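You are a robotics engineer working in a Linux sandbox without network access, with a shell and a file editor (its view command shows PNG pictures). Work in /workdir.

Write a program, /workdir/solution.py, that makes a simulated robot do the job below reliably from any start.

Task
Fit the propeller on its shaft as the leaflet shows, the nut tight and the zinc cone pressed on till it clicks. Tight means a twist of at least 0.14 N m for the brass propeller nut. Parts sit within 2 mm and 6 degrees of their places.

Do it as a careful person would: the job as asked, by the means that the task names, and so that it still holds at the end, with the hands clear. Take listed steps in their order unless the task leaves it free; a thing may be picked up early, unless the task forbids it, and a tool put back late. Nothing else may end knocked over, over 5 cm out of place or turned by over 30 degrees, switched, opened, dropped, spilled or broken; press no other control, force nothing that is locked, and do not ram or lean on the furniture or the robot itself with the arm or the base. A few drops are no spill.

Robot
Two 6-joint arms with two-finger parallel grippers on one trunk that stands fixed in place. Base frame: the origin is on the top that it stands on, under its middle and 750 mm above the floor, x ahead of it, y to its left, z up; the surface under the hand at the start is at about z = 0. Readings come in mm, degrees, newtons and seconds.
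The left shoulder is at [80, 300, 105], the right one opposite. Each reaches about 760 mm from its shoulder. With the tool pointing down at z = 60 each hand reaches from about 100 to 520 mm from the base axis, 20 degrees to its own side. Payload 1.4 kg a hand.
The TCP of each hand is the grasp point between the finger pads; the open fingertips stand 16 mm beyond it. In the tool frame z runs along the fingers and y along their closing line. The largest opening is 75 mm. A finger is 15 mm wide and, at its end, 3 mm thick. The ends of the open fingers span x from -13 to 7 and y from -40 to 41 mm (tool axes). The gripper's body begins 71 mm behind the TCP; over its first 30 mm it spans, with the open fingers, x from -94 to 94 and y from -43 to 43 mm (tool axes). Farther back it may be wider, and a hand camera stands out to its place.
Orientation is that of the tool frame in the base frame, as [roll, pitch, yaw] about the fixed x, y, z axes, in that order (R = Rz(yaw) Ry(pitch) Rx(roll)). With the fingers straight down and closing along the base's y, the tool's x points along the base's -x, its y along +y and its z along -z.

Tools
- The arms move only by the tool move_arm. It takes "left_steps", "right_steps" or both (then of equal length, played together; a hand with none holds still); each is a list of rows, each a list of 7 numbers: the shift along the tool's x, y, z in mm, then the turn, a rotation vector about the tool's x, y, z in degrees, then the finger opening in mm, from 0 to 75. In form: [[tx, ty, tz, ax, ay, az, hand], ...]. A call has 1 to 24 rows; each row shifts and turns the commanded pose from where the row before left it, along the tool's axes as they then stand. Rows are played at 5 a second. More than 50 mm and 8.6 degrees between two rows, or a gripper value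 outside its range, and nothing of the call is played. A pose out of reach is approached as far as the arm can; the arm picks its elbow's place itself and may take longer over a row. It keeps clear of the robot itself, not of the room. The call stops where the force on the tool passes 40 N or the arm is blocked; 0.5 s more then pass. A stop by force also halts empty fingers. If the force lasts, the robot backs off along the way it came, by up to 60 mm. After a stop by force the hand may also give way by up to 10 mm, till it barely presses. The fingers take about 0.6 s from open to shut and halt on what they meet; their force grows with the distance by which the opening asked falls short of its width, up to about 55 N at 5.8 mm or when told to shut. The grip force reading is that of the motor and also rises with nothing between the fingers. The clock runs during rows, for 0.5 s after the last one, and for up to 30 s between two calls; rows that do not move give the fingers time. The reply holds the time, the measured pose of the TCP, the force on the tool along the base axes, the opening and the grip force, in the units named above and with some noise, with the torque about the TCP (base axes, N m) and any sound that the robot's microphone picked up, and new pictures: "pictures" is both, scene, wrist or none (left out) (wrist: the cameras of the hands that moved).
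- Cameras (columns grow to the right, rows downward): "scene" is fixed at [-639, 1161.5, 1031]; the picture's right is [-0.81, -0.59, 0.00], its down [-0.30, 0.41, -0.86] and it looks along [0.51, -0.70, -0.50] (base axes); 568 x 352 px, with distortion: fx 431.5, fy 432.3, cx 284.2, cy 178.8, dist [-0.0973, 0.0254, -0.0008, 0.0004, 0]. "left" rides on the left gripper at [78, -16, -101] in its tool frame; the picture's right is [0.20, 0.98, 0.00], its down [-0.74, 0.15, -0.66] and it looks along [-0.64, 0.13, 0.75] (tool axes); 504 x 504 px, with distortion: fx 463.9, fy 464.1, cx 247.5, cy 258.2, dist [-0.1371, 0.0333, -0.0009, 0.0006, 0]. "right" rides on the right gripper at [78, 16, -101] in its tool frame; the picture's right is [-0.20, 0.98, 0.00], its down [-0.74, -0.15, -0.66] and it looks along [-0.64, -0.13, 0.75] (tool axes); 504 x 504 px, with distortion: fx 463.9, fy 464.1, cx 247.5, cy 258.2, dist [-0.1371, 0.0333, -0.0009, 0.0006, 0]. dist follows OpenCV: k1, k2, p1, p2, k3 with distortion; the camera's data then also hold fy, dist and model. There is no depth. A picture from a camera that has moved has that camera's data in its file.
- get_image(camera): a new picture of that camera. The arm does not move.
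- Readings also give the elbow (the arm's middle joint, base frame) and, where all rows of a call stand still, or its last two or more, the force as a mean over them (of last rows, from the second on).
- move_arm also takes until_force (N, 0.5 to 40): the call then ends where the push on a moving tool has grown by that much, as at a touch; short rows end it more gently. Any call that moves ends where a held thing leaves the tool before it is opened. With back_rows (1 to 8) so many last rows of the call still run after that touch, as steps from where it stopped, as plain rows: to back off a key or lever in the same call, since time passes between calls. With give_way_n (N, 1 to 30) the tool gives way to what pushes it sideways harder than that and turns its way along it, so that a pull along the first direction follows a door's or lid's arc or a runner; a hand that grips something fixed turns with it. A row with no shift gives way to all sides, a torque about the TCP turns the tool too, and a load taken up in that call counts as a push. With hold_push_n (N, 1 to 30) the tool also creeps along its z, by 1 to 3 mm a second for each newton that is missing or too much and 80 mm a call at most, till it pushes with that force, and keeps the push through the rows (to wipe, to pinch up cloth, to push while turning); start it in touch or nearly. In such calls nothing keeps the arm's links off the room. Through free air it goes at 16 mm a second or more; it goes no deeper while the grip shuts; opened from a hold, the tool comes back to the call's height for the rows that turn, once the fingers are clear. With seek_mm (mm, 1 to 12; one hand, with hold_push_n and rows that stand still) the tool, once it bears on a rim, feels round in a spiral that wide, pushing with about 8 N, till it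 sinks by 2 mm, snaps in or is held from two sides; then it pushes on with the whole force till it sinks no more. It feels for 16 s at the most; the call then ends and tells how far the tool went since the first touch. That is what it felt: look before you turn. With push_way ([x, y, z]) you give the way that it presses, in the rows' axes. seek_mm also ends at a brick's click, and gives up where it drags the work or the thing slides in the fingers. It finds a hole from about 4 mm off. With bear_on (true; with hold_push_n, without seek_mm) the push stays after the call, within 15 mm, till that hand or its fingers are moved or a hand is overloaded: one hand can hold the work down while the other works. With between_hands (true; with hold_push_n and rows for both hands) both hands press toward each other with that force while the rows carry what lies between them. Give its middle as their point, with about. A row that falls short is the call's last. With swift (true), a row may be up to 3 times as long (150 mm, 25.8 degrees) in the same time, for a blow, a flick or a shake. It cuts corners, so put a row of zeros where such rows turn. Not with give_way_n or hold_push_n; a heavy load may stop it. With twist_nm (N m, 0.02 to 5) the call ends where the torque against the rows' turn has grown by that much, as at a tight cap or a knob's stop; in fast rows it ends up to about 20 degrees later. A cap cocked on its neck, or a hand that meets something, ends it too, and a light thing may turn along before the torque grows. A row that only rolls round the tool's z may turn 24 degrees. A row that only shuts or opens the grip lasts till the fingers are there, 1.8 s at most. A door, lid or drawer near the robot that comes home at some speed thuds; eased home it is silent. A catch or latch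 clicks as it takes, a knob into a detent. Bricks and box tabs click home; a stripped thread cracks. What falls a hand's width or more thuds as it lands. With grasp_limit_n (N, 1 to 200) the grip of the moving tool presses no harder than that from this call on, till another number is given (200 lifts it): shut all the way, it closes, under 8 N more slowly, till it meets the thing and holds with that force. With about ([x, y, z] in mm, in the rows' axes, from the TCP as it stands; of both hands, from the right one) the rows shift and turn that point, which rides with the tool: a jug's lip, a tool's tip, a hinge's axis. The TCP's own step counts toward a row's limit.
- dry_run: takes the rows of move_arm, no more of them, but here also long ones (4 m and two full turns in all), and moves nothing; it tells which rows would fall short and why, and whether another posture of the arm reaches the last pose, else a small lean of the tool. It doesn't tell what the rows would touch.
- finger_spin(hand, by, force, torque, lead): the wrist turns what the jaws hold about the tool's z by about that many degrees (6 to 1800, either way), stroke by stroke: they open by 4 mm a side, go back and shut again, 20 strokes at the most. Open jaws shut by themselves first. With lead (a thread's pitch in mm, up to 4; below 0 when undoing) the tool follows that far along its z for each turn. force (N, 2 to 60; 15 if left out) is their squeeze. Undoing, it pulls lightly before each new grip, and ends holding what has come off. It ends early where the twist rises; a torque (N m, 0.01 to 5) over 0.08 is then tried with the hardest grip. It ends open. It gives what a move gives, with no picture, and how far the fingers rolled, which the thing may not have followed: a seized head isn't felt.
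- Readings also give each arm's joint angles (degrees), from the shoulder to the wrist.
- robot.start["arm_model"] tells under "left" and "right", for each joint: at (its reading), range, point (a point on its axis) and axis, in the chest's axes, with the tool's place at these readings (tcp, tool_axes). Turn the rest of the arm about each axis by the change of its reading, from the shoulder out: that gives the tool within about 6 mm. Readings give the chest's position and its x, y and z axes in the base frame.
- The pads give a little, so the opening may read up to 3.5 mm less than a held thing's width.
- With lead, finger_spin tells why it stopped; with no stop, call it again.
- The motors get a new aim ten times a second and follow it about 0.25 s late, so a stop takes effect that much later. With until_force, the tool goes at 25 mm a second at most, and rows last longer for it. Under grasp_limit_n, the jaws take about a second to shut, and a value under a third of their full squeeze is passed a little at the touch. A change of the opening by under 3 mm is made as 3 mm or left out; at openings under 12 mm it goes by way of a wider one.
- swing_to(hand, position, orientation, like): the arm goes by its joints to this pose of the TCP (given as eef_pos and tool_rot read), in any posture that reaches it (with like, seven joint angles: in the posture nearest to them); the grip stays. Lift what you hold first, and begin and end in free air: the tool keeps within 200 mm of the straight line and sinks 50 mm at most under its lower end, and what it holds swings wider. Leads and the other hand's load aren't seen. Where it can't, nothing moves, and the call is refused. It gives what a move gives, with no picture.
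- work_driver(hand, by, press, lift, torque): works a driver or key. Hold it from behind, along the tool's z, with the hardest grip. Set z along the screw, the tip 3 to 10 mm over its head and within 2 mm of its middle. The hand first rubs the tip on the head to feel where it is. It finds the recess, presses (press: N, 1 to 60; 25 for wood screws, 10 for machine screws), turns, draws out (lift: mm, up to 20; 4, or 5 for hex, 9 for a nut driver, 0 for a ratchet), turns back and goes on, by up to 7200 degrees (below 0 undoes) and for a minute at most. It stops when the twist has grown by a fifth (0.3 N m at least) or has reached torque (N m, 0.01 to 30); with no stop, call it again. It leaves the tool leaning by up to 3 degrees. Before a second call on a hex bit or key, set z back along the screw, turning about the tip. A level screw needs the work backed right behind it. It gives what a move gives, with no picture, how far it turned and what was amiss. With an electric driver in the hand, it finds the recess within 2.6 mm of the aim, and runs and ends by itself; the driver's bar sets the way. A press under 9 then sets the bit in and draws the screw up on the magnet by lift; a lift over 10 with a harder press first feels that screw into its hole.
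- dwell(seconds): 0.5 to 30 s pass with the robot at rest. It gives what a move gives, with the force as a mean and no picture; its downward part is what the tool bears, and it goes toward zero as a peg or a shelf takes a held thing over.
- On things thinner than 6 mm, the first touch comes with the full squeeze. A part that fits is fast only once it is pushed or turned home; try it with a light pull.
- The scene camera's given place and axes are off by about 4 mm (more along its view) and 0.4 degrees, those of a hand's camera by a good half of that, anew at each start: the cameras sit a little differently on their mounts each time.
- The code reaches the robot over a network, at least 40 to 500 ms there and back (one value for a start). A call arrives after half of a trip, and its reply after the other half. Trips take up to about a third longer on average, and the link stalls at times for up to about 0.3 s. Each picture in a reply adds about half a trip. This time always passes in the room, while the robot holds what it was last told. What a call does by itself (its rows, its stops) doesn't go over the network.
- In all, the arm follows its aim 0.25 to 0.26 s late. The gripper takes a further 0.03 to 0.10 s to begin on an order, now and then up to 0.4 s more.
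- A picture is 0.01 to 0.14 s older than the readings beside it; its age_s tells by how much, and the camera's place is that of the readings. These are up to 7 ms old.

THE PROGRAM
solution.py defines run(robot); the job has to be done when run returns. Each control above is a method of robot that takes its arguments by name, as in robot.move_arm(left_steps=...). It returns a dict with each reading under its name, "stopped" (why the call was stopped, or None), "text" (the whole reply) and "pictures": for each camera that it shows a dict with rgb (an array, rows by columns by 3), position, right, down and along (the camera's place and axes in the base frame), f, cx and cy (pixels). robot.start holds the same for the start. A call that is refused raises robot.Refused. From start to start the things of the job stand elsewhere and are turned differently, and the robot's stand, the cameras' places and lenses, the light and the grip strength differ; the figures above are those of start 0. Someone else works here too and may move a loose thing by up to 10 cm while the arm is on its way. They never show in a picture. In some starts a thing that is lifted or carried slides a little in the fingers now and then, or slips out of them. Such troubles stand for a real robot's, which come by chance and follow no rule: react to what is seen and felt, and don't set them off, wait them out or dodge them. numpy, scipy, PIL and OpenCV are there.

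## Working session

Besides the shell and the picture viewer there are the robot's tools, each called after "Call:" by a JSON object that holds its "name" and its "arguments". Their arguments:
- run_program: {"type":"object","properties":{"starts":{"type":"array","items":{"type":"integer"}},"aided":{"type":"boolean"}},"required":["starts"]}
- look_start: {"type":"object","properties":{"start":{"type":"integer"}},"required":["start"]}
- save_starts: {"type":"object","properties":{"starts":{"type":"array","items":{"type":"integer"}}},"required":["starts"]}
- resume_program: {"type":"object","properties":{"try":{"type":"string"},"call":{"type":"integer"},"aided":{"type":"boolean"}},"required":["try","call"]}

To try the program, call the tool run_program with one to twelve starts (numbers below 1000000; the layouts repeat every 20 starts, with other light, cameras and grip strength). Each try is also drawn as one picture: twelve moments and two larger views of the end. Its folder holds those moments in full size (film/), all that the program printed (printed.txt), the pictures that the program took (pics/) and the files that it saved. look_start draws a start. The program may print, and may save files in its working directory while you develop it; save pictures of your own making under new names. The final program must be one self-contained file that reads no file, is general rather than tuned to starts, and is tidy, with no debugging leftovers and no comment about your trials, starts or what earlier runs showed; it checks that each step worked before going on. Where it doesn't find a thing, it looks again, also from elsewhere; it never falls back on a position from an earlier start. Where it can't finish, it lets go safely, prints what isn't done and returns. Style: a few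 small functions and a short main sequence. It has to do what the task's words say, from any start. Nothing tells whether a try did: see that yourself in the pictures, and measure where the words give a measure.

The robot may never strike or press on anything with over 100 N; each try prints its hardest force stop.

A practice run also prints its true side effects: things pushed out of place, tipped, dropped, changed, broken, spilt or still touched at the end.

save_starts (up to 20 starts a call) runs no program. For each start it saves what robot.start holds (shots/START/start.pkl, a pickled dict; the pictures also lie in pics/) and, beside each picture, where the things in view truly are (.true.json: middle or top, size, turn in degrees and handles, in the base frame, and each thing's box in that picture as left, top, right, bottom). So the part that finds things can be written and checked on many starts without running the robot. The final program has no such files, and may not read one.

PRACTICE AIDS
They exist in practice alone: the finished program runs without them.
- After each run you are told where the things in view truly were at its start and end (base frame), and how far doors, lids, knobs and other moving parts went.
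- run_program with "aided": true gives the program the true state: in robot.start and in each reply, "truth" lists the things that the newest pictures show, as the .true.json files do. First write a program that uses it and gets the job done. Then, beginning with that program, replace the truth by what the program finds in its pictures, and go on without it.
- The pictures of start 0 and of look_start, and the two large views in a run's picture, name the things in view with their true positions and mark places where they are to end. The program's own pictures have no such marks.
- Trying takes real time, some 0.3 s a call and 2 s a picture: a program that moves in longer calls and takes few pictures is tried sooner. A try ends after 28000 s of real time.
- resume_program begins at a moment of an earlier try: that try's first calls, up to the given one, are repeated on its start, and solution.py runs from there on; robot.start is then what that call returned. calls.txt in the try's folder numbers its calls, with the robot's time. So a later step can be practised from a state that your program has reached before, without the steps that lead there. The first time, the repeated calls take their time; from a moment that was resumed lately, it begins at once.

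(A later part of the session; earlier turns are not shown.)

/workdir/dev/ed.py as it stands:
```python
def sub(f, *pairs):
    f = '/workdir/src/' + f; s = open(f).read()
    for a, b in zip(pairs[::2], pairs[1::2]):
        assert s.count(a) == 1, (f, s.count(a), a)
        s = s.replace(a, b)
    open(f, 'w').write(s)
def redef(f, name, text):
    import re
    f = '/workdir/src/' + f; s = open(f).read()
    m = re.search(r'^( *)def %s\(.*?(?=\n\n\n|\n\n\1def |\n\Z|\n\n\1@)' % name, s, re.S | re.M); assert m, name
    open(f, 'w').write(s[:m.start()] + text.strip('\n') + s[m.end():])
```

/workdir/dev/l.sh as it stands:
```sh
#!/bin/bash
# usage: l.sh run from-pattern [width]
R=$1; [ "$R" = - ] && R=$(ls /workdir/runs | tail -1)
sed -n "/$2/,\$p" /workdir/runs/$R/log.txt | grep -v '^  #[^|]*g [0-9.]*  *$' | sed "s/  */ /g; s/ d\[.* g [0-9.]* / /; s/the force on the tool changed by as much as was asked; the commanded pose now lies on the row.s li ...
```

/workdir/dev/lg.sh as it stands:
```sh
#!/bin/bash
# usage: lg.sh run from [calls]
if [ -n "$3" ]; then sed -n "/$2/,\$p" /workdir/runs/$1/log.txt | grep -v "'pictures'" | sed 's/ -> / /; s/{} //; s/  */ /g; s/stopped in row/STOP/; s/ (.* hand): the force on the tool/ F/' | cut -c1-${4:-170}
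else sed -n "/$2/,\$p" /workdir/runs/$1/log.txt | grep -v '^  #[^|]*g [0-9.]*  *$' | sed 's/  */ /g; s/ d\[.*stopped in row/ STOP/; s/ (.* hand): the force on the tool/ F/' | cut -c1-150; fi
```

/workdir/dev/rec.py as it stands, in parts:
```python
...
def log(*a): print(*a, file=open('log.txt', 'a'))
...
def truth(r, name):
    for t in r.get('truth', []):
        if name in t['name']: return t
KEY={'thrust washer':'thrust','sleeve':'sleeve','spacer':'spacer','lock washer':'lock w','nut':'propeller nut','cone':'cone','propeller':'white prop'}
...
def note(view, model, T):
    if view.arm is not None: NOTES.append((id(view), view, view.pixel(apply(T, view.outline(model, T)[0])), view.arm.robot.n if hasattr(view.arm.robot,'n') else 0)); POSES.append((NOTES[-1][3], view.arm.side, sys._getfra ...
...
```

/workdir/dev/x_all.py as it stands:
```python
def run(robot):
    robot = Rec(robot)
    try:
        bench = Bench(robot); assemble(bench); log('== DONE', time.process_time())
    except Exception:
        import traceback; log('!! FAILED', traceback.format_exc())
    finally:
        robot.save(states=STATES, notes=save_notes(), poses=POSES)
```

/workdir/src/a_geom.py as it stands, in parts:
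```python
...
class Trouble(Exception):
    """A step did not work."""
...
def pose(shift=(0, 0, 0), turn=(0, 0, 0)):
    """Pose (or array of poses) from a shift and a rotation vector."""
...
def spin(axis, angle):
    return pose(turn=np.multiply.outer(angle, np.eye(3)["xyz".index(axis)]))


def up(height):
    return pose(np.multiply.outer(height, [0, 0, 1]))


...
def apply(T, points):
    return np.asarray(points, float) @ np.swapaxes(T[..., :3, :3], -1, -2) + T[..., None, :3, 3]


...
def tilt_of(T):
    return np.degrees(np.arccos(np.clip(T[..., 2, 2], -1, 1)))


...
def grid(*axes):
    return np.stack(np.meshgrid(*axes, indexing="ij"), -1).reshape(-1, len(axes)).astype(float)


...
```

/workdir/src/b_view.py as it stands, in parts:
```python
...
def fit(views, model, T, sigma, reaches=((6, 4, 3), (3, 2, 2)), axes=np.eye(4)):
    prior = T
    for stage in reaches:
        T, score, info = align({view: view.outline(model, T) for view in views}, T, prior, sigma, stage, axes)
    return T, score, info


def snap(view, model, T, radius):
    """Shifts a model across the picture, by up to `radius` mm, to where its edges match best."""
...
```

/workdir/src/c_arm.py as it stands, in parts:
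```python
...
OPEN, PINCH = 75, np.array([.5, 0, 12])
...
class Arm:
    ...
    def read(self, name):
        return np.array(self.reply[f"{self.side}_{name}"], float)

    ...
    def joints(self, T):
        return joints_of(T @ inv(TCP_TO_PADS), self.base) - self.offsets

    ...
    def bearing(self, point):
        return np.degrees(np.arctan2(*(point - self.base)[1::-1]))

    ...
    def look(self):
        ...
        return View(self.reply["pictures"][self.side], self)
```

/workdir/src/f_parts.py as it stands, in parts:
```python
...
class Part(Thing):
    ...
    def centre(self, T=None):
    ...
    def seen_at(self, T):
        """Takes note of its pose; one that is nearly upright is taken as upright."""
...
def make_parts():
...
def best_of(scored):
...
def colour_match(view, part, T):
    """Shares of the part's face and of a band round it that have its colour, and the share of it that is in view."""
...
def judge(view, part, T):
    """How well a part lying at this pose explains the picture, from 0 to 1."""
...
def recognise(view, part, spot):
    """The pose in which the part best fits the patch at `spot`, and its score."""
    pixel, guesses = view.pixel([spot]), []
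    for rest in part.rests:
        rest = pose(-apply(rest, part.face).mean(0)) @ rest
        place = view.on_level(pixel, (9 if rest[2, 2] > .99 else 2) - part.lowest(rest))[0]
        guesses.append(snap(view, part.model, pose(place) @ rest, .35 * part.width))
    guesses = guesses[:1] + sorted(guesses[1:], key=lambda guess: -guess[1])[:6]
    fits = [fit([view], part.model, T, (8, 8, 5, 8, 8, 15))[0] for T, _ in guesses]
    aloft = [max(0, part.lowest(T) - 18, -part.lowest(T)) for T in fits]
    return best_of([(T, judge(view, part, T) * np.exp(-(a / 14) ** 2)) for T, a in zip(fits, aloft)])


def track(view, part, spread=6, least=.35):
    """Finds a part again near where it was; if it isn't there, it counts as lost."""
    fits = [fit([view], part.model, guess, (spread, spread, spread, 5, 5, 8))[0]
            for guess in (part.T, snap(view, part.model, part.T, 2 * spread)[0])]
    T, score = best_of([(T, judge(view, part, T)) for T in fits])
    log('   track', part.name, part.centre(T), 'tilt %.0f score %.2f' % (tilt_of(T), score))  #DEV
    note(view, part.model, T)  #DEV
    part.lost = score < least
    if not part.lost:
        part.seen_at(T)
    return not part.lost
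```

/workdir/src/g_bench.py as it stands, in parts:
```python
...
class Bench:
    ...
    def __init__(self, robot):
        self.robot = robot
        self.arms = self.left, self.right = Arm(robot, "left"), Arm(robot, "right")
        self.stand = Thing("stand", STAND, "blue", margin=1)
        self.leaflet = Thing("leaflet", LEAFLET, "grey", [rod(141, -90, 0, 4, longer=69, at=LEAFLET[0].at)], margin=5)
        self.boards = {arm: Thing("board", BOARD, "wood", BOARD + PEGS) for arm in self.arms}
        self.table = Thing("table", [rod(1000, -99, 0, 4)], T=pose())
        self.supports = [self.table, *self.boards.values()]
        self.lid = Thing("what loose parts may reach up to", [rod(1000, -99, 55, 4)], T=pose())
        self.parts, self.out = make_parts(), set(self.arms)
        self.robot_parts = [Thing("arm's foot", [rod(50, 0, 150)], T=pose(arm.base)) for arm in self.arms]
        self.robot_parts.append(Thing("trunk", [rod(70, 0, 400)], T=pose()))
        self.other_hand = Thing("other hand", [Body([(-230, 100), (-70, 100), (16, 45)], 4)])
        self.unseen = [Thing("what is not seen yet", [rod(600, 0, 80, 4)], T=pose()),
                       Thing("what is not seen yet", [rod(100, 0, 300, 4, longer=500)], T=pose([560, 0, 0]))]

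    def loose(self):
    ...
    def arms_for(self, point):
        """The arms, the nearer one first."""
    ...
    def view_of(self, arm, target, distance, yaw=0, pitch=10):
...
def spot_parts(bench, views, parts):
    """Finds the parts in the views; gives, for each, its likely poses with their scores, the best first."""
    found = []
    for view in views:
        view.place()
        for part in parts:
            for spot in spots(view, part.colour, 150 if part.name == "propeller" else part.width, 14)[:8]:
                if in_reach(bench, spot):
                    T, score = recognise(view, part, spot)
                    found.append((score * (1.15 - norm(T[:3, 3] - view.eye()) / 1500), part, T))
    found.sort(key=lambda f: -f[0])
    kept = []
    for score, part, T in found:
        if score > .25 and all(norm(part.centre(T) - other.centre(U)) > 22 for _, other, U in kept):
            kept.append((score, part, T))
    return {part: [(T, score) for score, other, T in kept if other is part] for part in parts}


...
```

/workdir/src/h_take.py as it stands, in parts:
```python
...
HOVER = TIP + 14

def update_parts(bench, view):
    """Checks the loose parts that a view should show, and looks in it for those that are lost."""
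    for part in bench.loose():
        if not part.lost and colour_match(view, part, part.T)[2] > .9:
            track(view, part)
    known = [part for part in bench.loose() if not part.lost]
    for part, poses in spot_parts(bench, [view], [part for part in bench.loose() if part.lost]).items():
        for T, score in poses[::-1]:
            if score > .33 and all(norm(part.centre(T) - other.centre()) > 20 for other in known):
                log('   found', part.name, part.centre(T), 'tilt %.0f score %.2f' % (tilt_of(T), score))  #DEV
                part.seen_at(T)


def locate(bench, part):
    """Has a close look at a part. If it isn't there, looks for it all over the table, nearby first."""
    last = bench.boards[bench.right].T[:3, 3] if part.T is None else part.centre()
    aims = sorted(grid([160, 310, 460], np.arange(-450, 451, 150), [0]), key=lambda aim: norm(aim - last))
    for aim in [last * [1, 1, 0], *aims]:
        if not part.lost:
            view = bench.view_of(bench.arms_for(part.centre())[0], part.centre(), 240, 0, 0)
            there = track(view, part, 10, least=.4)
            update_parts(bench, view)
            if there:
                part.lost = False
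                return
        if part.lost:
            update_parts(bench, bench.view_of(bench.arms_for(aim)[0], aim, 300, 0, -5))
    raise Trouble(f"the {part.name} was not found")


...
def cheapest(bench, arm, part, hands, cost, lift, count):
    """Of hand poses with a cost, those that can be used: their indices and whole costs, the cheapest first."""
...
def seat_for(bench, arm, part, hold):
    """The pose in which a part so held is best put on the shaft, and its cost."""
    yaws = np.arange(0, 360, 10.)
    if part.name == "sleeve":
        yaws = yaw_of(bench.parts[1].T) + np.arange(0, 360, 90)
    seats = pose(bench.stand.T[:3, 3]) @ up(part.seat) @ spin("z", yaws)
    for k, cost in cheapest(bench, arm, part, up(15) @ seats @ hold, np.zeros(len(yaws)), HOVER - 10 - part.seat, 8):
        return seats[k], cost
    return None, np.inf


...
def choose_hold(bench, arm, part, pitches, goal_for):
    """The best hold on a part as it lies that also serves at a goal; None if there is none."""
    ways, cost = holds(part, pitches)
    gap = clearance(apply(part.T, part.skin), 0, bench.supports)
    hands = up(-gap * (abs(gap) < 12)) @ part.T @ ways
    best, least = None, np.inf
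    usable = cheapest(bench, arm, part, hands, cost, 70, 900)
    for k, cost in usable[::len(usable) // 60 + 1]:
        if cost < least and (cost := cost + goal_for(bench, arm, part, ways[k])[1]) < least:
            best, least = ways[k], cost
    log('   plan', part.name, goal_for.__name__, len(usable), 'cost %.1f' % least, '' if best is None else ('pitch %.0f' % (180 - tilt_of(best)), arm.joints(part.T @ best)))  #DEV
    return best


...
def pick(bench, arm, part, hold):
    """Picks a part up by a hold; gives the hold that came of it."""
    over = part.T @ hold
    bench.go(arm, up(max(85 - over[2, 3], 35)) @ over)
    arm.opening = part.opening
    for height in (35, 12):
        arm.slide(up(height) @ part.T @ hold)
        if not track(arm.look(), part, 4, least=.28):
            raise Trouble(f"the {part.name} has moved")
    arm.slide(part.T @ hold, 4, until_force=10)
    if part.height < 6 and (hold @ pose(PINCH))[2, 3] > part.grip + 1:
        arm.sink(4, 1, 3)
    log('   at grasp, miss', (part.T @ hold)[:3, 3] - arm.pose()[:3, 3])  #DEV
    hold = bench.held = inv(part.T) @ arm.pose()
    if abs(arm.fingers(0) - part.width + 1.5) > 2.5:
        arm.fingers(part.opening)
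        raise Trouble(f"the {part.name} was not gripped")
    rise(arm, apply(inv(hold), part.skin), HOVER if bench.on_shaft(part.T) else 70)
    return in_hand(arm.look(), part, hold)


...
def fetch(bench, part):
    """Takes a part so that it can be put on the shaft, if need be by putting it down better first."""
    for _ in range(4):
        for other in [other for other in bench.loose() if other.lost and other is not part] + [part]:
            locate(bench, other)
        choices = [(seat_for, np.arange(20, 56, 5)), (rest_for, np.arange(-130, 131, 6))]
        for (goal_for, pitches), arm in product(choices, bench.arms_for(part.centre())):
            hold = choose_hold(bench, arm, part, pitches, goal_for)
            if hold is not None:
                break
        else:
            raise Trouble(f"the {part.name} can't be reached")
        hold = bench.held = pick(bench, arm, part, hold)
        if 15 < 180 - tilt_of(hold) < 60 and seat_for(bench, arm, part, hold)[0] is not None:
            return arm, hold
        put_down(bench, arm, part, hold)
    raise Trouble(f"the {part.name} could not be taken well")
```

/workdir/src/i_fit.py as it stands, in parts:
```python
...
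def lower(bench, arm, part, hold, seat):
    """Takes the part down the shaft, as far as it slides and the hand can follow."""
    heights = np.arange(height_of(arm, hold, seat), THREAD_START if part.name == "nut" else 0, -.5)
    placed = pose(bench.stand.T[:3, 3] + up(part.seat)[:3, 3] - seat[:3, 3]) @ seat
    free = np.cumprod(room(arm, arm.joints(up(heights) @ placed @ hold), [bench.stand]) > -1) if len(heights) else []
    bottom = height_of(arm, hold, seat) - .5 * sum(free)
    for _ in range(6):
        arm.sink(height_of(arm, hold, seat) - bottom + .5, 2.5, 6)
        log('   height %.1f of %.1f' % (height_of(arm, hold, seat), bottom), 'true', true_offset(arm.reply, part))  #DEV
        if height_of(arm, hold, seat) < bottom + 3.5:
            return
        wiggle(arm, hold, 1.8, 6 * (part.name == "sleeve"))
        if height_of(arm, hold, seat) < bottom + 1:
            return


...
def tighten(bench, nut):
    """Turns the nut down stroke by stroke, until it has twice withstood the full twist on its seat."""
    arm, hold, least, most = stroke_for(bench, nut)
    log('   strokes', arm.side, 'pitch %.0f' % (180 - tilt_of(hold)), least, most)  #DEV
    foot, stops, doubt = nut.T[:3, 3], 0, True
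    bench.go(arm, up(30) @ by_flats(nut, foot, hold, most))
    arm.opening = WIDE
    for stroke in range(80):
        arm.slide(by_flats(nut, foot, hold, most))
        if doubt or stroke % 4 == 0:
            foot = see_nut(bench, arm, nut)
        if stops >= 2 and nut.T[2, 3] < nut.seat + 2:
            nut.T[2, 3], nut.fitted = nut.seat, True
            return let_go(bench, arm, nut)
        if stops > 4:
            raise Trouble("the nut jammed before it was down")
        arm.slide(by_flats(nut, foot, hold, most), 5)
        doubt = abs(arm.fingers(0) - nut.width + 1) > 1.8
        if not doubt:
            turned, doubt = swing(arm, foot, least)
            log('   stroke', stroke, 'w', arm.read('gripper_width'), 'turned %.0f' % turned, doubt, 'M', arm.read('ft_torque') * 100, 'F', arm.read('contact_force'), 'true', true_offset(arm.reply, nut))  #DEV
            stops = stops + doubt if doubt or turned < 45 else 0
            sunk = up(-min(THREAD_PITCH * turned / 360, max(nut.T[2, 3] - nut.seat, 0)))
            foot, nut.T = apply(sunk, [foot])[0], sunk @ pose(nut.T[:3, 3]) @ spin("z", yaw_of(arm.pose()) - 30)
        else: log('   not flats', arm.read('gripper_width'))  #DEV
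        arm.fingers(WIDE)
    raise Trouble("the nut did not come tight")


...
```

```bash
cd /workdir && for r in 2 14 9; do echo "--- $r"; grep " strokes" runs/021_start$r/log.txt; grep -c " stroke " runs/021_start$r/log.txt;  grep -c "not flats" runs/021_start$r/log.txt; grep " stroke " runs/021_start$r/log.txt | tail -4| sed 's/  */ /g'; grep "pressed\|DONE" runs/021_start$r/log.txt; done; dev/l.sh 021_start9 '== cone' 150 | grep -v '^ in hand\|^ shaft' | head -50
```

```text
--- 2
   strokes right pitch 30 31.432814069796834 91.43281406979683
38
0
 stroke 34 w 24.0 turned 60 False M [-20. -8. 5.] F [-2. -1.8 1.8] true [ 0. 0. 136.] tilt 0 yaw 35.0
 stroke 35 w 24.0 turned 60 False M [-12. -28. 6.] F [-2.2 -1.6 -0.4] true [ 0. 0. 135.] tilt 0 yaw -25.0
 stroke 36 w 24.2 turned 34 True M [ 7. 5. -1.] F [ 1.2 -0.3 0.5] true [ 0. 0. 135.] tilt 0 yaw -58.0
 stroke 37 w 24.0 turned 1 True M [ 1. -6. -8.] F [-0.1 -0.4 -0.3] true [ 0. 0. 135.] tilt 0 yaw -58.0
   pressed snap [-3.9 -7.2 20.7]
== DONE 41.419981182
--- 14
   strokes right pitch 30 -13.453495796109316 106.54650420389069
22
0
 stroke 18 w 24.0 turned 120 False M [ 2. -27. 3.] F [-3.9 -0.9 2.1] true [ 0. 0. 135.] tilt 0 yaw 49.0
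 stroke 19 w 24.0 turned 118 False M [-39. 5. 17.] F [-1.5 0.1 3.7] true [ 0. 0. 134.] tilt 0 yaw -69.0
 stroke 20 w 24.0 turned 15 True M [14. 7. -5.] F [-1. -1.1 0. ] true [ 0. 0. 134.] tilt 0 yaw -85.0
 stroke 21 w 24.0 turned 6 True M [ 26. -9. -21.] F [-2. -1.5 0.6] true [ 0. 0. 134.] tilt 0 yaw -91.0
   pressed snap [-5.5 -3.5 19.6]
== DONE 51.411584623
--- 9
   strokes right pitch 30 32.7623491172005 92.7623491172005
41
0
 stroke 37 w 24.1 turned 60 False M [ 22. -29. 6.] F [-2.9 -2.9 3.3] true [ 0. 0. 135.] tilt 0 yaw -144.0
 stroke 38 w 24.1 turned 60 False M [-36. -10. 5.] F [-1.2 -1.5 3.3] true [ 0. 0. 135.] tilt 0 yaw 156.0
 stroke 39 w 24.2 turned 23 True M [-2. -4. -3.] F [-0.8 -0.5 -0.6] true [ 0. 0. 134.] tilt 0 yaw 134.0
 stroke 40 w 24.2 turned 0 True M [-3. 0. -7.] F [-0.4 0. -0.2] true [ 0. 0. 134.] tilt 0 yaw 134.0
   pressed snap [-2.  -3.2  8.8]
== DONE 51.343485963
== cone
 track cone [ 298.2 -477.9 21.4] tilt 21 score 0.51
 track cone [ 298.1 -477.5 21.8] tilt 22 score 0.51
 plan cone seat_for 145 cost 2.3 ('pitch 20', array([-31.3, -14. , 147.8, 4.4, 11. , 7.1]))
 track cone [ 299.6 -474.7 19.4] tilt 22 score 0.32
 track cone [ 300.3 -476.1 18.8] tilt 24 score 0.27
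!! TROUBLE the cone has moved
 found cone [ 294.6 -482.3 21.6] tilt 28 score 0.57
 track cone [ 295.3 -481.2 22.1] tilt 27 score 0.49
 track cone [ 295.7 -481.7 21.6] tilt 26 score 0.51
 plan cone seat_for 137 cost 2.4 ('pitch 20', array([-47.8, -11.8, 147.5, 3.6, -19.8, -3.6]))
 track cone [ 295.2 -480.6 14.4] tilt 26 score 0.17
!! TROUBLE the cone has moved
 found cone [ 293.6 -482.1 22.5] tilt 28 score 0.54
 track cone [ 295.4 -482.5 20.9] tilt 26 score 0.52
 track cone [ 295.6 -483. 20.5] tilt 26 score 0.52
 plan cone seat_for 153 cost 2.5 ('pitch 20', array([-48.5, -10.3, 146.1, 5.3, -21.3, -5.4]))
 track cone [ 295.5 -480.4 14.4] tilt 27 score 0.21
!! TROUBLE the cone has moved
 found cone [ 299. -488. 11.] tilt 123 score 0.55
 track cone [ 299.6 -488.9 10.3] tilt 123 score 0.58
 track cone [ 299.7 -488.9 10.2] tilt 123 score 0.58
 plan cone seat_for 0 cost inf 
 plan cone seat_for 0 cost inf 
 plan cone rest_for 86 cost 14.2 ('pitch 92', array([-60.6, 31.9, 104.2, 59.8, -36.1, 28.6]))
 track cone [ 300.7 -482. 12.2] tilt 124 score 0.48
 track cone [ 301.5 -481.7 13. ] tilt 124 score 0.46
 #471 t862.2 r n3 STOP 3: FORCE
 at grasp, miss [ 0.9 0.1 -6.2]
 put down cone [ 280.9 -342.2 31.4] tilt 38
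 #478 t878.4 r n8 STOP 8: FORCE
 track cone [ 273. -352.1 23. ] tilt 2 score 0.66
 track cone [ 273.1 -352.1 22.9] tilt 2 score 0.66
 plan cone seat_for 344 cost 1.5 ('pitch 30', array([-14.3, -27.3, 150.3, 26.2, -1.9, -4.8]))
 track cone [ 272.8 -349.3 23.2] tilt 2 score 0.48
 track cone [ 272.9 -348.1 23.1] tilt 2 score 0.44
 at grasp, miss [-0.4 0.4 0.3]
 aim cone [ 1. 1.1 174.8] yaw 70 true [ 0. 2. 173.] tilt 1 yaw -121.0
 aim cone [ 2. 2.1 173.2] yaw 69 true [ 1. 3. 172.] tilt 2 yaw -122.0
 over [0, 0] [-0.7 0.5 15.5] true [ -1. 1. 163.] tilt 2 yaw -122.0
 then [-0.1 -0.3 -8. ] true [ -1. 1. 151.] tilt 3 yaw -122.0
 #503 t924.0 r n3 STOP 3: FORCE
 height 2.6 of -0.5 true [ -1. 1. 150.] tilt 2 yaw -122.0
 #504 t926.3 r n7 heard: snap|STOP 7: FORCE
 pressed snap [-2. -3.2 8.8]
 on shaft cone [ 0. -0.1 1.3 0.6 -0.4 -1.3] score 0.69 true [ 0. 0. 148.] tilt 0 yaw -122.0
== DONE 51.343485963
```

```bash
cd /workdir && dev/l.sh 021_start14 . 150 | sed '/== spacer/,$d' | sed '/== propeller/,/== sleeve/d' | grep -v '^ track \(nut\|cone\|spacer\|lock\)' | head -90
```

```text
== thrust washer
 track thrust washer [ 349.1 -196.8 10.3] tilt 1 score 0.74
 track thrust washer [ 349.1 -196.8 10.4] tilt 1 score 0.74
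 plan thrust washer seat_for 323 cost 2.4 ('pitch 45', array([ 18.7, -14.8, 151. , -1.5, -4.7, -0.4]))
 track thrust washer [ 349.1 -195.6 10.5] tilt 1 score 0.57
 track thrust washer [ 348.1 -194.8 11.5] tilt 1 score 0.59
 at grasp, miss [-2.9 -1. -0. ]
 #52 t113.9 r n5 STOP 5: the held thing left the tool; the commanded pose is now the measured one
!! TROUBLE STOP 5: the held thing left the tool; the commanded pose is now the measured one
 found thrust washer [ 349.3 -194.3 11.6] tilt 2 score 0.73
 track thrust washer [ 349.6 -194.6 11.2] tilt 1 score 0.75
 track thrust washer [ 349.6 -194.6 11.1] tilt 1 score 0.75
 plan thrust washer seat_for 317 cost 2.4 ('pitch 45', array([ 22.5, -14.4, 150.4, -1.1, 3.7, 8. ]))
 track thrust washer [ 350. -191.5 10.6] tilt 1 score 0.57
 track thrust washer [ 349.5 -191.8 11.4] tilt 1 score 0.56
 at grasp, miss [-2. 0.3 -1.2]
 in hand thrust washer [ 0.8 -1. -2.6 0. 0.2 -0.2] score 0.58
 in hand thrust washer [-0.2 -0.1 0.3 0.2 0.1 0.6] score 0.60
 shaft [-1.4 -1. -0. ] score 0.60
 aim thrust washer [ 0.5 1.7 173.5] yaw 41 true [ 2. 3. 172.5] tilt 1 yaw 36.0
 in hand thrust washer [ 0.3 0.1 -0.4 0.3 0. 0.3] score 0.66
 shaft [-0.8 -1. 0.1] score 0.59
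 aim thrust washer [ -1.4 -0.1 173.8] yaw 41 true [ 0. 1. 172.5] tilt 1 yaw 36.0
 over [0, 0] [ 0.7 -1.3 112.2] true [ 2. 1. 161.5] tilt 1 yaw 36.0
 then [-0.1 -0.3 -7.3] true [ 2. 1. 152.5] tilt 1 yaw 36.0
 #78 t158.9 r n24 STOP 14: FORCE
 height 74.2 of 7.2 true [ 1. 1. 124.5] tilt 1 yaw 37.0
 #79 t162.3 r n18 STOP 13: FORCE
 #81 t169.7 r n3 STOP 3: FORCE
 height 6.0 of 7.2 true [ 0. 0. 55.5] tilt 1 yaw 37.0
 shaft [-0.4 -0.2 -0.6] score 0.64
 on shaft thrust washer [ 0.1 -0. -2.1 -0.4 -0.9 -0.9] score 0.76 true [ 0. 0. 50.5] tilt 0 yaw 37.0
 track sleeve [ 498.3 -405.5 15.9] tilt 79 score 0.62
 track sleeve [ 498.4 -405.3 15.9] tilt 79 score 0.62
 plan sleeve seat_for 0 cost inf 
 plan sleeve seat_for 0 cost inf 
 plan sleeve rest_for 101 cost 12.9 ('pitch 98', array([-13.5, 39.9, 71.5, 49.6, 0.7, 8.8]))
 track sleeve [ 497.8 -406.6 15.9] tilt 77 score 0.74
 track sleeve [ 497.5 -404. 16.8] tilt 79 score 0.47
 at grasp, miss [-2.7 -0.5 -1.9]
 in hand sleeve [ 0.6 1.4 0.4 -0.8 -0.7 -0.8] score 0.47
 put down sleeve [ 332.4 -294.8 24.9] tilt 79
 #129 t257.8 r n8 STOP 8: FORCE
 track sleeve [ 328.6 -297.1 25.5] tilt 78 score 0.51
 track sleeve [ 328.6 -297.1 25.5] tilt 78 score 0.51
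 plan sleeve seat_for 15 cost 4.5 ('pitch 55', array([-25.9, 16.8, 113.1, 62.3, -22.7, 62.8]))
 track sleeve [ 327.6 -294.9 24.8] tilt 78 score 0.49
 track sleeve [ 327.8 -295.4 24.8] tilt 78 score 0.50
 at grasp, miss [-0.7 0.3 -0.3]
 in hand sleeve [ 1.2 0.3 -1.3 1.9 -1.8 0.9] score 0.48
 in hand sleeve [-0.1 0. 0.1 0.1 0.1 -0. ] score 0.42
 shaft [0. 0. 0.] score 0.00
!! TROUBLE the shaft is not seen
 put down sleeve [ 332.4 -294.8 35.5] tilt 0
 track sleeve [ 338.4 -295.9 35.4] tilt 1 score 0.75
 track sleeve [ 338.4 -296. 35.4] tilt 1 score 0.75
 plan sleeve seat_for 368 cost 1.2 ('pitch 35', array([ 0.4, -20. , 137.7, 26.9, -3.5, 0.4]))
 track sleeve [ 338.7 -297. 34.1] tilt 1 score 0.73
 track sleeve [ 339.1 -295.6 33.8] tilt 1 score 0.71
 at grasp, miss [-0.3 -0.5 -0.5]
 in hand sleeve [-0.4 0.3 -1.4 2.4 0.6 0.8] score 0.67
 in hand sleeve [-0.1 -0.1 0.2 -0.2 0.3 0. ] score 0.68
 shaft [-1.3 -1.7 -1.1] score 0.52
 aim sleeve [ 0.5 0.4 173.5] yaw 52 true [ 2. 3. 172.4] tilt 1 yaw -126.0
 in hand sleeve [-0. -0. 0. 0. -0. 0.1] score 0.68
 shaft [-1.4 -1.8 -0.7] score 0.56
 aim sleeve [ -0.1 -0.1 172.7] yaw 52 true [ 1. 2. 171.4] tilt 0 yaw -126.0
 over [0, 0] [-0.5 -0.1 92.9] true [ 0. 2. 162.4] tilt 1 yaw -126.0
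 then [-1.1 -0.7 -8.1] true [ 0. 1. 150.4] tilt 0 yaw -126.0
 #175 t342.7 r n9 STOP 8: FORCE
 height 9.9 of -0.1 true [ 0. 0. 79.5] tilt 0 yaw -126.0
 #177 t348.6 r n3 STOP 3: FORCE
 height 3.1 of -0.1 true [ 1. 0. 73.5] tilt 0 yaw -127.0
 shaft [ 0.5 -1.2 -0.9] score 0.39
 on shaft sleeve [-0.7 0.9 0.7 0.3 -0.8 -2.2] score 0.66 true [ 0. 0. 71.5] tilt 0 yaw -128.0
```

```bash
cd /workdir && python3 - <<'E'
exec(open('/workdir/dev/ed.py').read())
sub('f_parts.py','''    """The pose in which the part best fits the patch at `spot`, and its score."""''','''    """Poses in which the part fits the patch at `spot`, with their scores."""''',
'''    return best_of([(T, judge(view, part, T) * np.exp(-(a / 14) ** 2)) for T, a in zip(fits, aloft)])
''','''    return [(T, judge(view, part, T) * np.exp(-(a / 14) ** 2)) for T, a in zip(fits, aloft)]


def examine(first, second, part):
    """Settles how a part lies from two views; gives its score."""
    guesses, scored = [(part.T, second, first)], []
    for one, other in (first, second), (second, first):
        guesses += [(T, other, one) for T, score in recognise(one, part, part.centre()) if score > .25]
    for guess, one, other in guesses:
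        T = fit([one], part.model, snap(one, part.model, guess, 9)[0], (4, 4, 4, 8, 8, 10))[0]
        U = fit([other], part.model, snap(other, part.model, T, 6)[0], (3, 3, 3, 3, 3, 4))[0]
        scored.append((T if one is second else U, np.sqrt(judge(one, part, T) * judge(other, part, U))))
    T, score = best_of(scored)
    log('   examine', part.name, part.centre(T), 'tilt %.0f score %.2f' % (tilt_of(T), score), sorted([(round(s, 2), round(tilt_of(U))) for U, s in scored])[::-1][1:4], 'true', truth(second.arm.reply, KEY[part.name]))  #DEV
    note(second, part.model, T)  #DEV
    part.seen_at(T)
    return score
''')
sub('g_bench.py','T, score = recognise(view, part, spot)','T, score = best_of(recognise(view, part, spot))',
'self.parts, self.out = make_parts(), set(self.arms)','self.parts, self.out, self.held = make_parts(), set(self.arms), None')
redef('h_take.py','update_parts','''
def update_parts(bench, view, but=None):
    """Checks the loose parts that a view should show, and looks in it for those that are lost."""
    parts = [part for part in bench.loose() if part is not but]
    for part in parts:
        if not part.lost and colour_match(view, part, part.T)[2] > .9:
            track(view, part)
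    known = [part for part in bench.loose() if not part.lost]
    for part, poses in spot_parts(bench, [view], [part for part in bench.loose() if part.lost]).items():
        for T, score in poses[::-1]:
            if score > .33 and all(norm(part.centre(T) - other.centre()) > 20 for other in known):
                log('   found', part.name, part.centre(T), 'tilt %.0f score %.2f' % (tilt_of(T), score))  #DEV
                part.seen_at(T)


def confirm(bench, part):
    """Has a close look at a part, and a second one from the side unless it plainly stands upright."""
    arm = bench.arms_for(part.centre())[0]
    view = bench.view_of(arm, part.centre(), 240, 0, 0)
    score = track(view, part, 10)
    update_parts(bench, view, but=part)
    if not part.lost and (score < .6 or tilt_of(part.T) > 9):
        side = np.sign(arm.bearing(bench.boards[arm].T[:3, 3]) - arm.bearing(part.centre()))
        part.lost = examine(view, bench.view_of(arm, part.centre(), 200, -55 * side, 10), part) < .36
    return not part.lost
''')
redef('h_take.py','locate','''
def locate(bench, part):
    """Makes sure where a part lies. If it isn't where it was, looks for it all over the table, nearby first."""
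    last = bench.boards[bench.right].T[:3, 3] if part.T is None else part.centre()
    aims = sorted(grid([160, 310, 460], np.arange(-450, 451, 150), [0]), key=lambda aim: norm(aim - last))
    for aim in [last * [1, 1, 0], *aims]:
        if not part.lost and confirm(bench, part):
            return
        update_parts(bench, bench.view_of(bench.arms_for(aim)[0], aim, 300, 0, -5))
    raise Trouble(f"the {part.name} was not found")
''')
sub('f_parts.py','''    """Finds a part again near where it was; if it isn't there, it counts as lost."""''','''    """Finds a part again near where it was, and gives its score; if it isn't there, it counts as lost."""''','''        part.seen_at(T)
    return not part.lost''','''        part.seen_at(T)
    return score''')
sub('h_take.py','''        if not track(arm.look(), part, 4, least=.28):
            raise Trouble(f"the {part.name} has moved")''','''        track(arm.look(), part, 4, least=.28)
        if part.lost:
            raise Trouble(f"the {part.name} is not where it was")''',
'''    seats = pose(bench.stand.T[:3, 3]) @ up(part.seat) @ spin("z", yaws)
    for k, cost in cheapest(bench, arm, part, up(15) @ seats @ hold, np.zeros(len(yaws)), HOVER - 10 - part.seat, 8):''',
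'''    seats, low = pose(bench.stand.T[:3, 3]) @ up(part.seat) @ spin("z", yaws), max(75 - part.seat, 10)
    for k, cost in cheapest(bench, arm, part, up(low) @ seats @ hold, 0 * yaws, HOVER + 5 - part.seat - low, 8):''',
'np.arange(20, 56, 5)','np.arange(20, 46, 5)','15 < 180 - tilt_of(hold) < 60','12 < 180 - tilt_of(hold) < 50',
"""('pitch %.0f' % (180 - tilt_of(best)), arm.joints(part.T @ best)))""","""('pitch %.0f' % (180 - tilt_of(best)), apply(best, [PINCH])[0] - [0, 0, part.grip], arm.joints(part.T @ best)))""")
sub('i_fit.py','stops = stops + doubt if doubt or turned < 45 else 0','stops = stops * (turned < 20) + doubt','for _ in range(6):\n        bench.held, done','for _ in range(8):\n        bench.held, done')
E
./build.sh dev/rec.py dev/x_all.py
```

```text
1482 solution.py
```

Call:
{"name": "run_program", "arguments": {"starts": [9,10,12,5], "aided": true}}

```text
start 9: the program ran to its end; ended at 1060 s after 569 calls; force stops 0; side effects: none; picture: runs/022_start9/film.png
truly, at the start (base frame, mm): propeller shaft stand middle [173.0, -76.0, 80.0], turned -79.0 degrees; brass thrust washer middle [365.0, -406.0, 14.0], turned -141.0 degrees; white propeller middle [280.0, 164.0, 37.0], turned -91.0 degrees; orange drive sleeve middle [399.0, -326.0, 36.0], turned 104.0 degrees; steel spacer middle [332.0, -338.0, 13.0], turned 23.0 degrees; dark lock washer middle [242.0, -257.0, 18.0], turned -91.0 degrees; brass propeller nut middle [390.0, -204.0, 13.0], turned -41.0 degrees; zinc nose cone middle [309.0, -485.0, 14.0], turned -61.0 degrees; hardware board middle [271.0, -327.0, 11.0], turned -91.0 degrees; propeller board middle [276.0, 173.0, 11.0], turned -91.0 degrees; propeller leaflet middle [535.0, -75.0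, 133.0], turned -90.0 degrees
truly, at the end (base frame, mm): propeller shaft stand middle [173.0, -76.0, 80.0], turned -79.0 degrees; white propeller middle [162.0, -78.0, 87.0], turned -135.0 degrees; orange drive sleeve middle [173.0, -76.0, 97.0], turned 134.0 degrees; steel spacer middle [173.0, -76.0, 128.0], turned 91.0 degrees; dark lock washer middle [172.0, -77.0, 133.0], turned -13.0 degrees; brass propeller nut middle [173.0, -76.0, 140.0], turned 41.0 degrees; zinc nose cone middle [173.0, -76.0, 164.0], turned -123.0 degrees; hardware board middle [269.0, -327.0, 11.0], turned -91.0 degrees; propeller board middle [276.0, 173.0, 11.0], turned -91.0 degrees; used spark plug middle [210.0, -745.0, 45.0], turned -180.0 degrees; used spark plug middle [174.0, -745.0, 45.0], turned -180.0 degrees; spark plug block middle [174.0, -745.0, 15.0], turned -180.0 degrees; propeller leaflet middle [535.0, -75.0, 133.0], turned -90.0 degrees
truly, parts that move: plug tester hood turns from 0 (shut) to 100 (open) degrees: -0 at the start, -0 to -0 on the way, -0 at the end; spark plug tester test key slides from 0 (shut) to 2 (open) mm: -0 at the start, -0 to -0 on the way, -0 at the end
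cone: the cone was not gripped
cone: the cone is not where it was

start 10: the program ran to its end; ended at 867 s after 526 calls; force stops 0; side effects: none; picture: runs/022_start10/film.png
truly, at the start (base frame, mm): propeller shaft stand middle [211.0, -61.0, 80.0], turned 7.0 degrees; brass thrust washer middle [336.0, -188.0, 14.0], turned -177.0 degrees; white propeller middle [319.0, 216.0, 37.0], turned -90.0 degrees; orange drive sleeve middle [467.0, -229.0, 25.0], turned 162.0 degrees; steel spacer middle [399.0, -388.0, 13.0], turned 25.0 degrees; dark lock washer middle [285.0, -205.0, 18.0], turned -90.0 degrees; brass propeller nut middle [429.0, -315.0, 15.0], turned 130.0 degrees; zinc nose cone middle [214.0, -221.0, 25.0], turned 93.0 degrees; hardware board middle [315.0, -275.0, 11.0], turned -90.0 degrees; propeller board middle [315.0, 225.0, 11.0], turned -90.0 degrees; propeller leaflet middle [585.0, -25.0, 133.0], turned -90.0 degrees; used spark plug middle [260.0, -695.0, 45.0], turned -180.0 degrees; used spark plug middle [224.0, -695.0, 45.0], turned -180.0 degrees
truly, at the end (base frame, mm): propeller shaft stand middle [211.0, -61.0, 80.0], turned 7.0 degrees; white propeller middle [201.0, -61.0, 87.0], turned -150.0 degrees; orange drive sleeve middle [212.0, -61.0, 97.0], turned -152.0 degrees; steel spacer middle [212.0, -61.0, 128.0], turned 93.0 degrees; dark lock washer middle [211.0, -62.0, 133.0], turned -73.0 degrees; brass propeller nut middle [211.0, -61.0, 140.0], turned -73.0 degrees; zinc nose cone middle [211.0, -61.0, 164.0], turned 84.0 degrees; hardware board middle [315.0, -275.0, 11.0], turned -90.0 degrees; propeller board middle [315.0, 225.0, 11.0], turned -90.0 degrees; used spark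 plug middle [260.0, -695.0, 45.0], turned -180.0 degrees; used spark plug middle [224.0, -695.0, 45.0], turned -180.0 degrees; spark plug block middle [224.0, -695.0, 15.0], turned -180.0 degrees
truly, parts that move: plug tester hood turns from 0 (shut) to 100 (open) degrees: -0 at the start, -0 to -0 on the way, -0 at the end
cone: the cone did not click

start 12: the program ran to its end; ended at 883 s after 497 calls; force stops 0; side effects: none; picture: runs/022_start12/film.png
truly, at the start (base frame, mm): propeller shaft stand middle [172.0, 58.0, 80.0], turned 101.0 degrees; brass thrust washer middle [377.0, -83.0, 14.0], turned -147.0 degrees; white propeller middle [340.0, 273.0, 37.0], turned -180.0 degrees; orange drive sleeve middle [365.0, -146.0, 36.0], turned -171.0 degrees; steel spacer middle [284.0, -299.0, 11.0], turned -36.0 degrees; dark lock washer middle [235.0, -105.0, 18.0], turned -90.0 degrees; brass propeller nut middle [169.0, -137.0, 15.0], turned -100.0 degrees; zinc nose cone middle [390.0, -288.0, 25.0], turned 90.0 degrees; propeller board middle [265.0, 325.0, 11.0], turned -90.0 degrees; hardware board middle [265.0, -175.0, 11.0], turned -90.0 degrees; propeller leaflet middle [535.0, 89.0, 133.0], turned -90.0 degrees; used spark plug middle [210.0, -595.0, 45.0], turned -180.0 degrees; spark plug tester middle [395.0, -700.0, 68.0], turned -90.0 degrees
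truly, at the end (base frame, mm): propeller shaft stand middle [172.0, 58.0, 80.0], turned 101.0 degrees; white propeller middle [172.0, 68.0, 87.0], turned 131.0 degrees; orange drive sleeve middle [173.0, 58.0, 97.0], turned -140.0 degrees; steel spacer middle [172.0, 59.0, 128.0], turned 86.0 degrees; dark lock washer middle [172.0, 57.0, 133.0], turned -80.0 degrees; brass propeller nut middle [172.0, 58.0, 140.0], turned 60.0 degrees; zinc nose cone middle [172.0, 58.0, 164.0], turned 162.0 degrees; propeller board middle [265.0, 325.0, 11.0], turned -90.0 degrees; hardware board middle [265.0, -175.0, 11.0], turned -90.0 degrees; used spark plug middle [210.0, -595.0, 45.0], turned -180.0 degrees; spark plug block middle [174.0, -595.0, 15.0], turned -180.0 degrees; plug tester hood middle [418.0, -700.0, 127.0], turned to -0.0 degrees (shut 0.0, open 100.0); spark plug tester middle [395.0, -700.0, 68.0], turned -90.0 degrees; propeller leaflet middle [535.0, 89.0, 133.0], turned -90.0 degrees
truly, parts that move: plug tester hood turns from 0 (shut) to 100 (open) degrees: -0 at the start, -0 to -0 on the way, -0 at the end; spark plug tester test key slides from 0 (shut) to 2 (open) mm: -0 at the start, -0 to -0 on the way, -0 at the end
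thrust washer: the thrust washer is not where it was

start 5: the program ran to its end; ended at 838 s after 504 calls; force stops 0; side effects: none; picture: runs/022_start5/film.png
truly, at the start (base frame, mm): propeller shaft stand middle [211.0, 52.0, 80.0], turned -69.0 degrees; brass thrust washer middle [422.0, -108.0, 14.0], turned 165.0 degrees; white propeller middle [330.0, 303.0, 37.0], turned -90.0 degrees; orange drive sleeve middle [351.0, -166.0, 36.0], turned 16.0 degrees; steel spacer middle [226.0, -112.0, 13.0], turned -166.0 degrees; dark lock washer middle [296.0, -118.0, 18.0], turned -90.0 degrees; brass propeller nut middle [358.0, -289.0, 15.0], turned -12.0 degrees; zinc nose cone middle [417.0, -284.0, 25.0], turned 10.0 degrees; propeller board middle [327.0, 312.0, 11.0], turned -90.0 degrees; hardware board middle [326.0, -188.0, 11.0], turned -90.0 degrees; propeller leaflet middle [590.0, 60.0, 133.0], turned -89.0 degrees
truly, at the end (base frame, mm): propeller shaft stand middle [211.0, 52.0, 80.0], turned -69.0 degrees; white propeller middle [201.0, 54.0, 87.0], turned -154.0 degrees; orange drive sleeve middle [211.0, 52.0, 97.0], turned 26.0 degrees; steel spacer middle [211.0, 52.0, 128.0], turned -151.0 degrees; dark lock washer middle [211.0, 51.0, 133.0], turned -67.0 degrees; brass propeller nut middle [211.0, 52.0, 140.0], turned 167.0 degrees; zinc nose cone middle [211.0, 52.0, 164.0], turned 69.0 degrees; propeller board middle [326.0, 312.0, 11.0], turned -90.0 degrees; hardware board middle [326.0, -188.0, 11.0], turned -90.0 degrees; used spark plug middle [260.0, -595.0, 45.0], turned -180.0 degrees; spark plug block middle [224.0, -595.0, 15.0], turned -180.0 degrees; spark plug tester test key middle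 [384.0, -722.0, 50.0], slid to -0.0 (shut 0.0, open 2.0); plug tester hood middle [468.0, -700.0, 127.0], turned to -0.0 degrees (shut 0.0, open 100.0); spark plug tester middle [445.0, -700.0, 68.0], turned -90.0 degrees
truly, parts that move: plug tester hood turns from 0 (shut) to 100 (open) degrees: -0 at the start, -0 to -0 on the way, -0 at the end; spark plug tester test key slides from 0 (shut) to 2 (open) mm: -0 at the start, -0 to -0 on the way, -0 at the end
```

```bash
cd /workdir; dev/l.sh 022_start9 '== cone' 190 | grep -v '^ in hand\|^ shaft' | sed "s/{'name.*centre'://; s/'size.*'yaw'/yaw/" | head -50; echo; dev/lg.sh 022_start10 '== cone' 1 170 | sed -n '/ over /,$p' | sed 's/F changed.*//' | head -24
```

```text
== cone
 track cone [ 298.6 -477.2 22.9] tilt 23 score 0.51
 examine cone [ 303.8 -487.8 10.5] tilt 122 score 0.56 [(np.float64(0.56), 123), (np.float64(0.56), 122), (np.float64(0.46), 33)] true
 plan cone seat_for 0 cost inf 
 plan cone seat_for 0 cost inf 
 plan cone rest_for 92 cost 14.2 ('pitch 98', array([0., 0., 0.]), array([-59.5, 24.8, 111. , 51. , -33.7, 34.3]))
 track cone [ 302.5 -482. 10.6] tilt 124 score 0.48
 track cone [ 302.1 -482. 11.3] tilt 123 score 0.47
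 at grasp, miss [-1.1 -0.1 -2.6]
 put down cone [ 282.2 -341.5 22.9] tilt 122
 #470 t874.1 r n8 STOP 7: FORCE
 track cone [ 259.1 -354.6 17.1] tilt 119 score 0.20
 found cone [ 264.5 -352.4 19.1] tilt 119 score 0.60
 examine cone [ 266.3 -351.9 19.4] tilt 119 score 0.62 [(np.float64(0.62), 119), (np.float64(0.62), 119), (np.float64(0.61), 119)] true
 plan cone seat_for 0 cost inf 
 plan cone seat_for 0 cost inf 
 plan cone rest_for 95 cost 14.0 ('pitch 98', array([0., 0., 0.]), array([-36.1, 12.6, 122.2, 59.8, -22.4, 18.7]))
 track cone [ 261.3 -346.4 22.4] tilt 121 score 0.45
 track cone [ 260.9 -346.8 23.2] tilt 121 score 0.44
 at grasp, miss [-0.7 -0.4 -0.3]
 put down cone [ 282.2 -341.5 22.9] tilt 122
 #488 t910.2 r n9 STOP 9: FORCE
 track cone [ 273.5 -340.4 23. ] tilt 104 score 0.51
 examine cone [ 277.9 -339.9 20.3] tilt 103 score 0.55 [(np.float64(0.54), 103), (np.float64(0.4), 27), (np.float64(0.38), 14)] true
 plan cone seat_for 0 cost inf 
 plan cone seat_for 0 cost inf 
 plan cone rest_for 255 cost 6.8 ('pitch 62', array([ 0., 0., -0.]), array([-43.5, 16.2, 128.9, 55.5, -34.8, 44.5]))
 track cone [ 273.5 -335.5 22.2] tilt 107 score 0.32
 track cone [ 273. -334.6 23. ] tilt 103 score 0.29
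 #500 t932.6 r n4 STOP 4: FORCE
 at grasp, miss [ -0.7 0.8 -14.5]
!! TROUBLE the cone was not gripped
 found cone [ 290.1 -338.6 20.1] tilt 31 score 0.39
 track cone [ 288.6 -337.2 19.1] tilt 34 score 0.39
 examine cone [ 285. -339.4 20.7] tilt 102 score 0.55 [(np.float64(0.39), 31), (np.float64(0.39), 30), (np.float64(0.38), 36)] true
 plan cone seat_for 0 cost inf 
 plan cone seat_for 0 cost inf 
 plan cone rest_for 281 cost 6.7 ('pitch 62', array([ 0., 0., -0.]), array([-43.3, 12.2, 132.4, 50.8, -35.4, 53.6]))
 track cone [ 280.9 -335.4 21.9] tilt 106 score 0.35
 track cone [ 281.1 -335.7 22.6] tilt 106 score 0.27
!! TROUBLE the cone is not where it was
 found cone [ 287.6 -341. 18.6] tilt 33 score 0.37
 track cone [ 288. -341.1 16.9] tilt 34 score 0.29
 found cone [ 285.9 -336.9 21.7] tilt 31 score 0.37
 examine cone [ 284.9 -339.5 21. ] tilt 102 score 0.54 [(np.float64(0.39), 30), (np.float64(0.38), 18), (np.float64(0.34), 41)] true
 plan cone seat_for 0 cost inf 
 plan cone seat_for 0 cost inf 
 plan cone rest_for 283 cost 6.7 ('pitch 62', array([ 0., 0., -0.]), array([-43.3, 11.9, 132.6, 50.5, -35.3, 53.8]))
 track cone [ 281.1 -334.6 22. ] tilt 106 score 0.37
 track cone [ 280.9 -335.5 23.1] tilt 106 score 0.31

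 over [0, 0] [ 0.5 0.7 15.2] true [ 2. 2. 161.] tilt 3 yaw 84.0
 #481 t793.6 r n12 d[ 5.5 -0.1 9.5 -0. -0. -0. ] w0 {'until_force': 5} [206.4, -53.3, 177.8] F [0.4, 0.6, 2.1] M [-0.03, -0.02, 0.0] w 31.0 g 57.3 
 then [-0.6 -0.7 -7.9] true [ 1. 1. 150.] tilt 3 yaw 84.0
 #482 t795.0 r n3 d[ 2.5 -0.1 4.3 -0. 0. 0. ] w0 {'until_force': 6} [206.3, -53.5, 177.5] F [-0.2, -1.4, 1.0] M [0.03, -0.01, 0.0] w 31.0 g 57.3 STOP 3 
 height 3.7 of -0.4 true [ 1. 0. 150.] tilt 2 yaw 84.0
 #483 t799.0 r n18 d[ 2.5 -0.1 4.3 -0. 0. -0. ] w0 {'until_force': 12} [205.1, -52.9, 177.3] F [-1.2, -2.3, 2.8] M [0.05, -0.04, 0.01] w 31.0 g 57.0 STOP 17 
 #484 t800.2 r n2 d[ 2.2 -0.1 3.7 0. 0. 0. ] w0 {'until_force': 6} [205.1, -52.9, 177.5] F [-1.1, -1.7, 0.2] M [0.02, -0.05, 0.0] w 31.0 g 57.5 STOP 2 
 height 3.6 of -0.4 true [ 1. 0. 150.] tilt 2 yaw 84.0
 #485 t804.3 r n18 d[ 2.6 -0.1 4.3 -0. 0. -0. ] w0 {'until_force': 12} [205.2, -53.0, 177.3] F [-0.5, -1.3, 2.6] M [-0.01, 0.01, 0.0] w 31.0 g 57.1 STOP 16 
 #486 t805.6 r n2 d[ 2.2 -0.1 3.7 -0. 0. 0. ] w0 {'until_force': 6} [205.8, -53.6, 177.3] F [-1.1, -1.0, 0.3] M [0.03, -0.02, 0.02] w 31.0 g 56.6 STOP 2 
 height 3.3 of -0.4 true [ 1. 0. 150.] tilt 1 yaw 84.0
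 #487 t810.0 r n18 d[ 2.6 -0.1 4.2 -0. 0. -0. ] w0 {'until_force': 12} [205.0, -52.9, 177.3] F [-0.5, -0.1, 2.0] M [0.07, 0.02, 0.0] w 31.0 g 57.1 STOP 18 
 #488 t811.1 r n2 d[ 2.2 -0. 3.5 0. -0. 0. ] w0 {'until_force': 6} [204.9, -52.8, 177.4] F [-1.3, -2.1, -0.2] M [0.05, -0.06, -0.04] w 31.0 g 57.1 STOP 2 
 height 3.3 of -0.4 true [ 0. 0. 150.] tilt 1 yaw 84.0
 #489 t815.4 r n18 d[ 2.6 -0. 4.2 -0. 0. -0. ] w0 {'until_force': 12} [204.6, -53.0, 176.7] F [-1.4, -2.7, 8.9] M [0.02, 0.05, 0.02] w 31.0 g 56.9 
 #490 t816.6 r n2 d[ 1.8 -0. 2.9 -0. -0. -0. ] w0 {'until_force': 6} [204.6, -53.3, 176.2] F [-1.8, -1.9, -0.4] M [0.17, 0.01, 0.08] w 31.0 g 57.3 heard: snap|STOP 2 F ch
 height 2.1 of -0.4 true [ 0. 0. 148.] tilt 1 yaw 84.0
 #491 t818.9 r n8 d[ 7.4 -0.1 11.9 -0. -0. 0. ] w0 {'until_force': 22} [204.8, -53.7, 175.6] F [-2.6, -4.6, 8.2] M [0.14, 0.0, 0.02] w 31.0 g 57.0 STOP 8 
 pressed None [-2.6 -4.6 8.2]
 #492 t820.9 r n7 d[ 7.5 -0.2 11.8 0. 0. -0. ] w0 {'until_force': 30} [203.7, -54.0, 168.8] F [-4.1, -10.5, 30.0] M [-0.03, 0.16, 0.04] w 31.0 g 57.4 
 pressed None [ -4.1 -10.5 30. ]
 #493 t821.9 r n1 d[-1.6 0. -2.5 -0. 0. -0. ] w0 [204.0, -52.9, 170.8] F [-4.4, -11.9, 24.2] M [0.09, 0.13, 0.09] w 31.0 g 57.2 
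!! TROUBLE the cone did not click
 #494 t824.2 r n1 d[0. 0. 0. 0. 0. 0.] w48 [204.6, -53.7, 176.1] F [0.5, 0.5, 0.3] M [-0.01, -0.02, 0.03] w 47.9 g 0.1 
```

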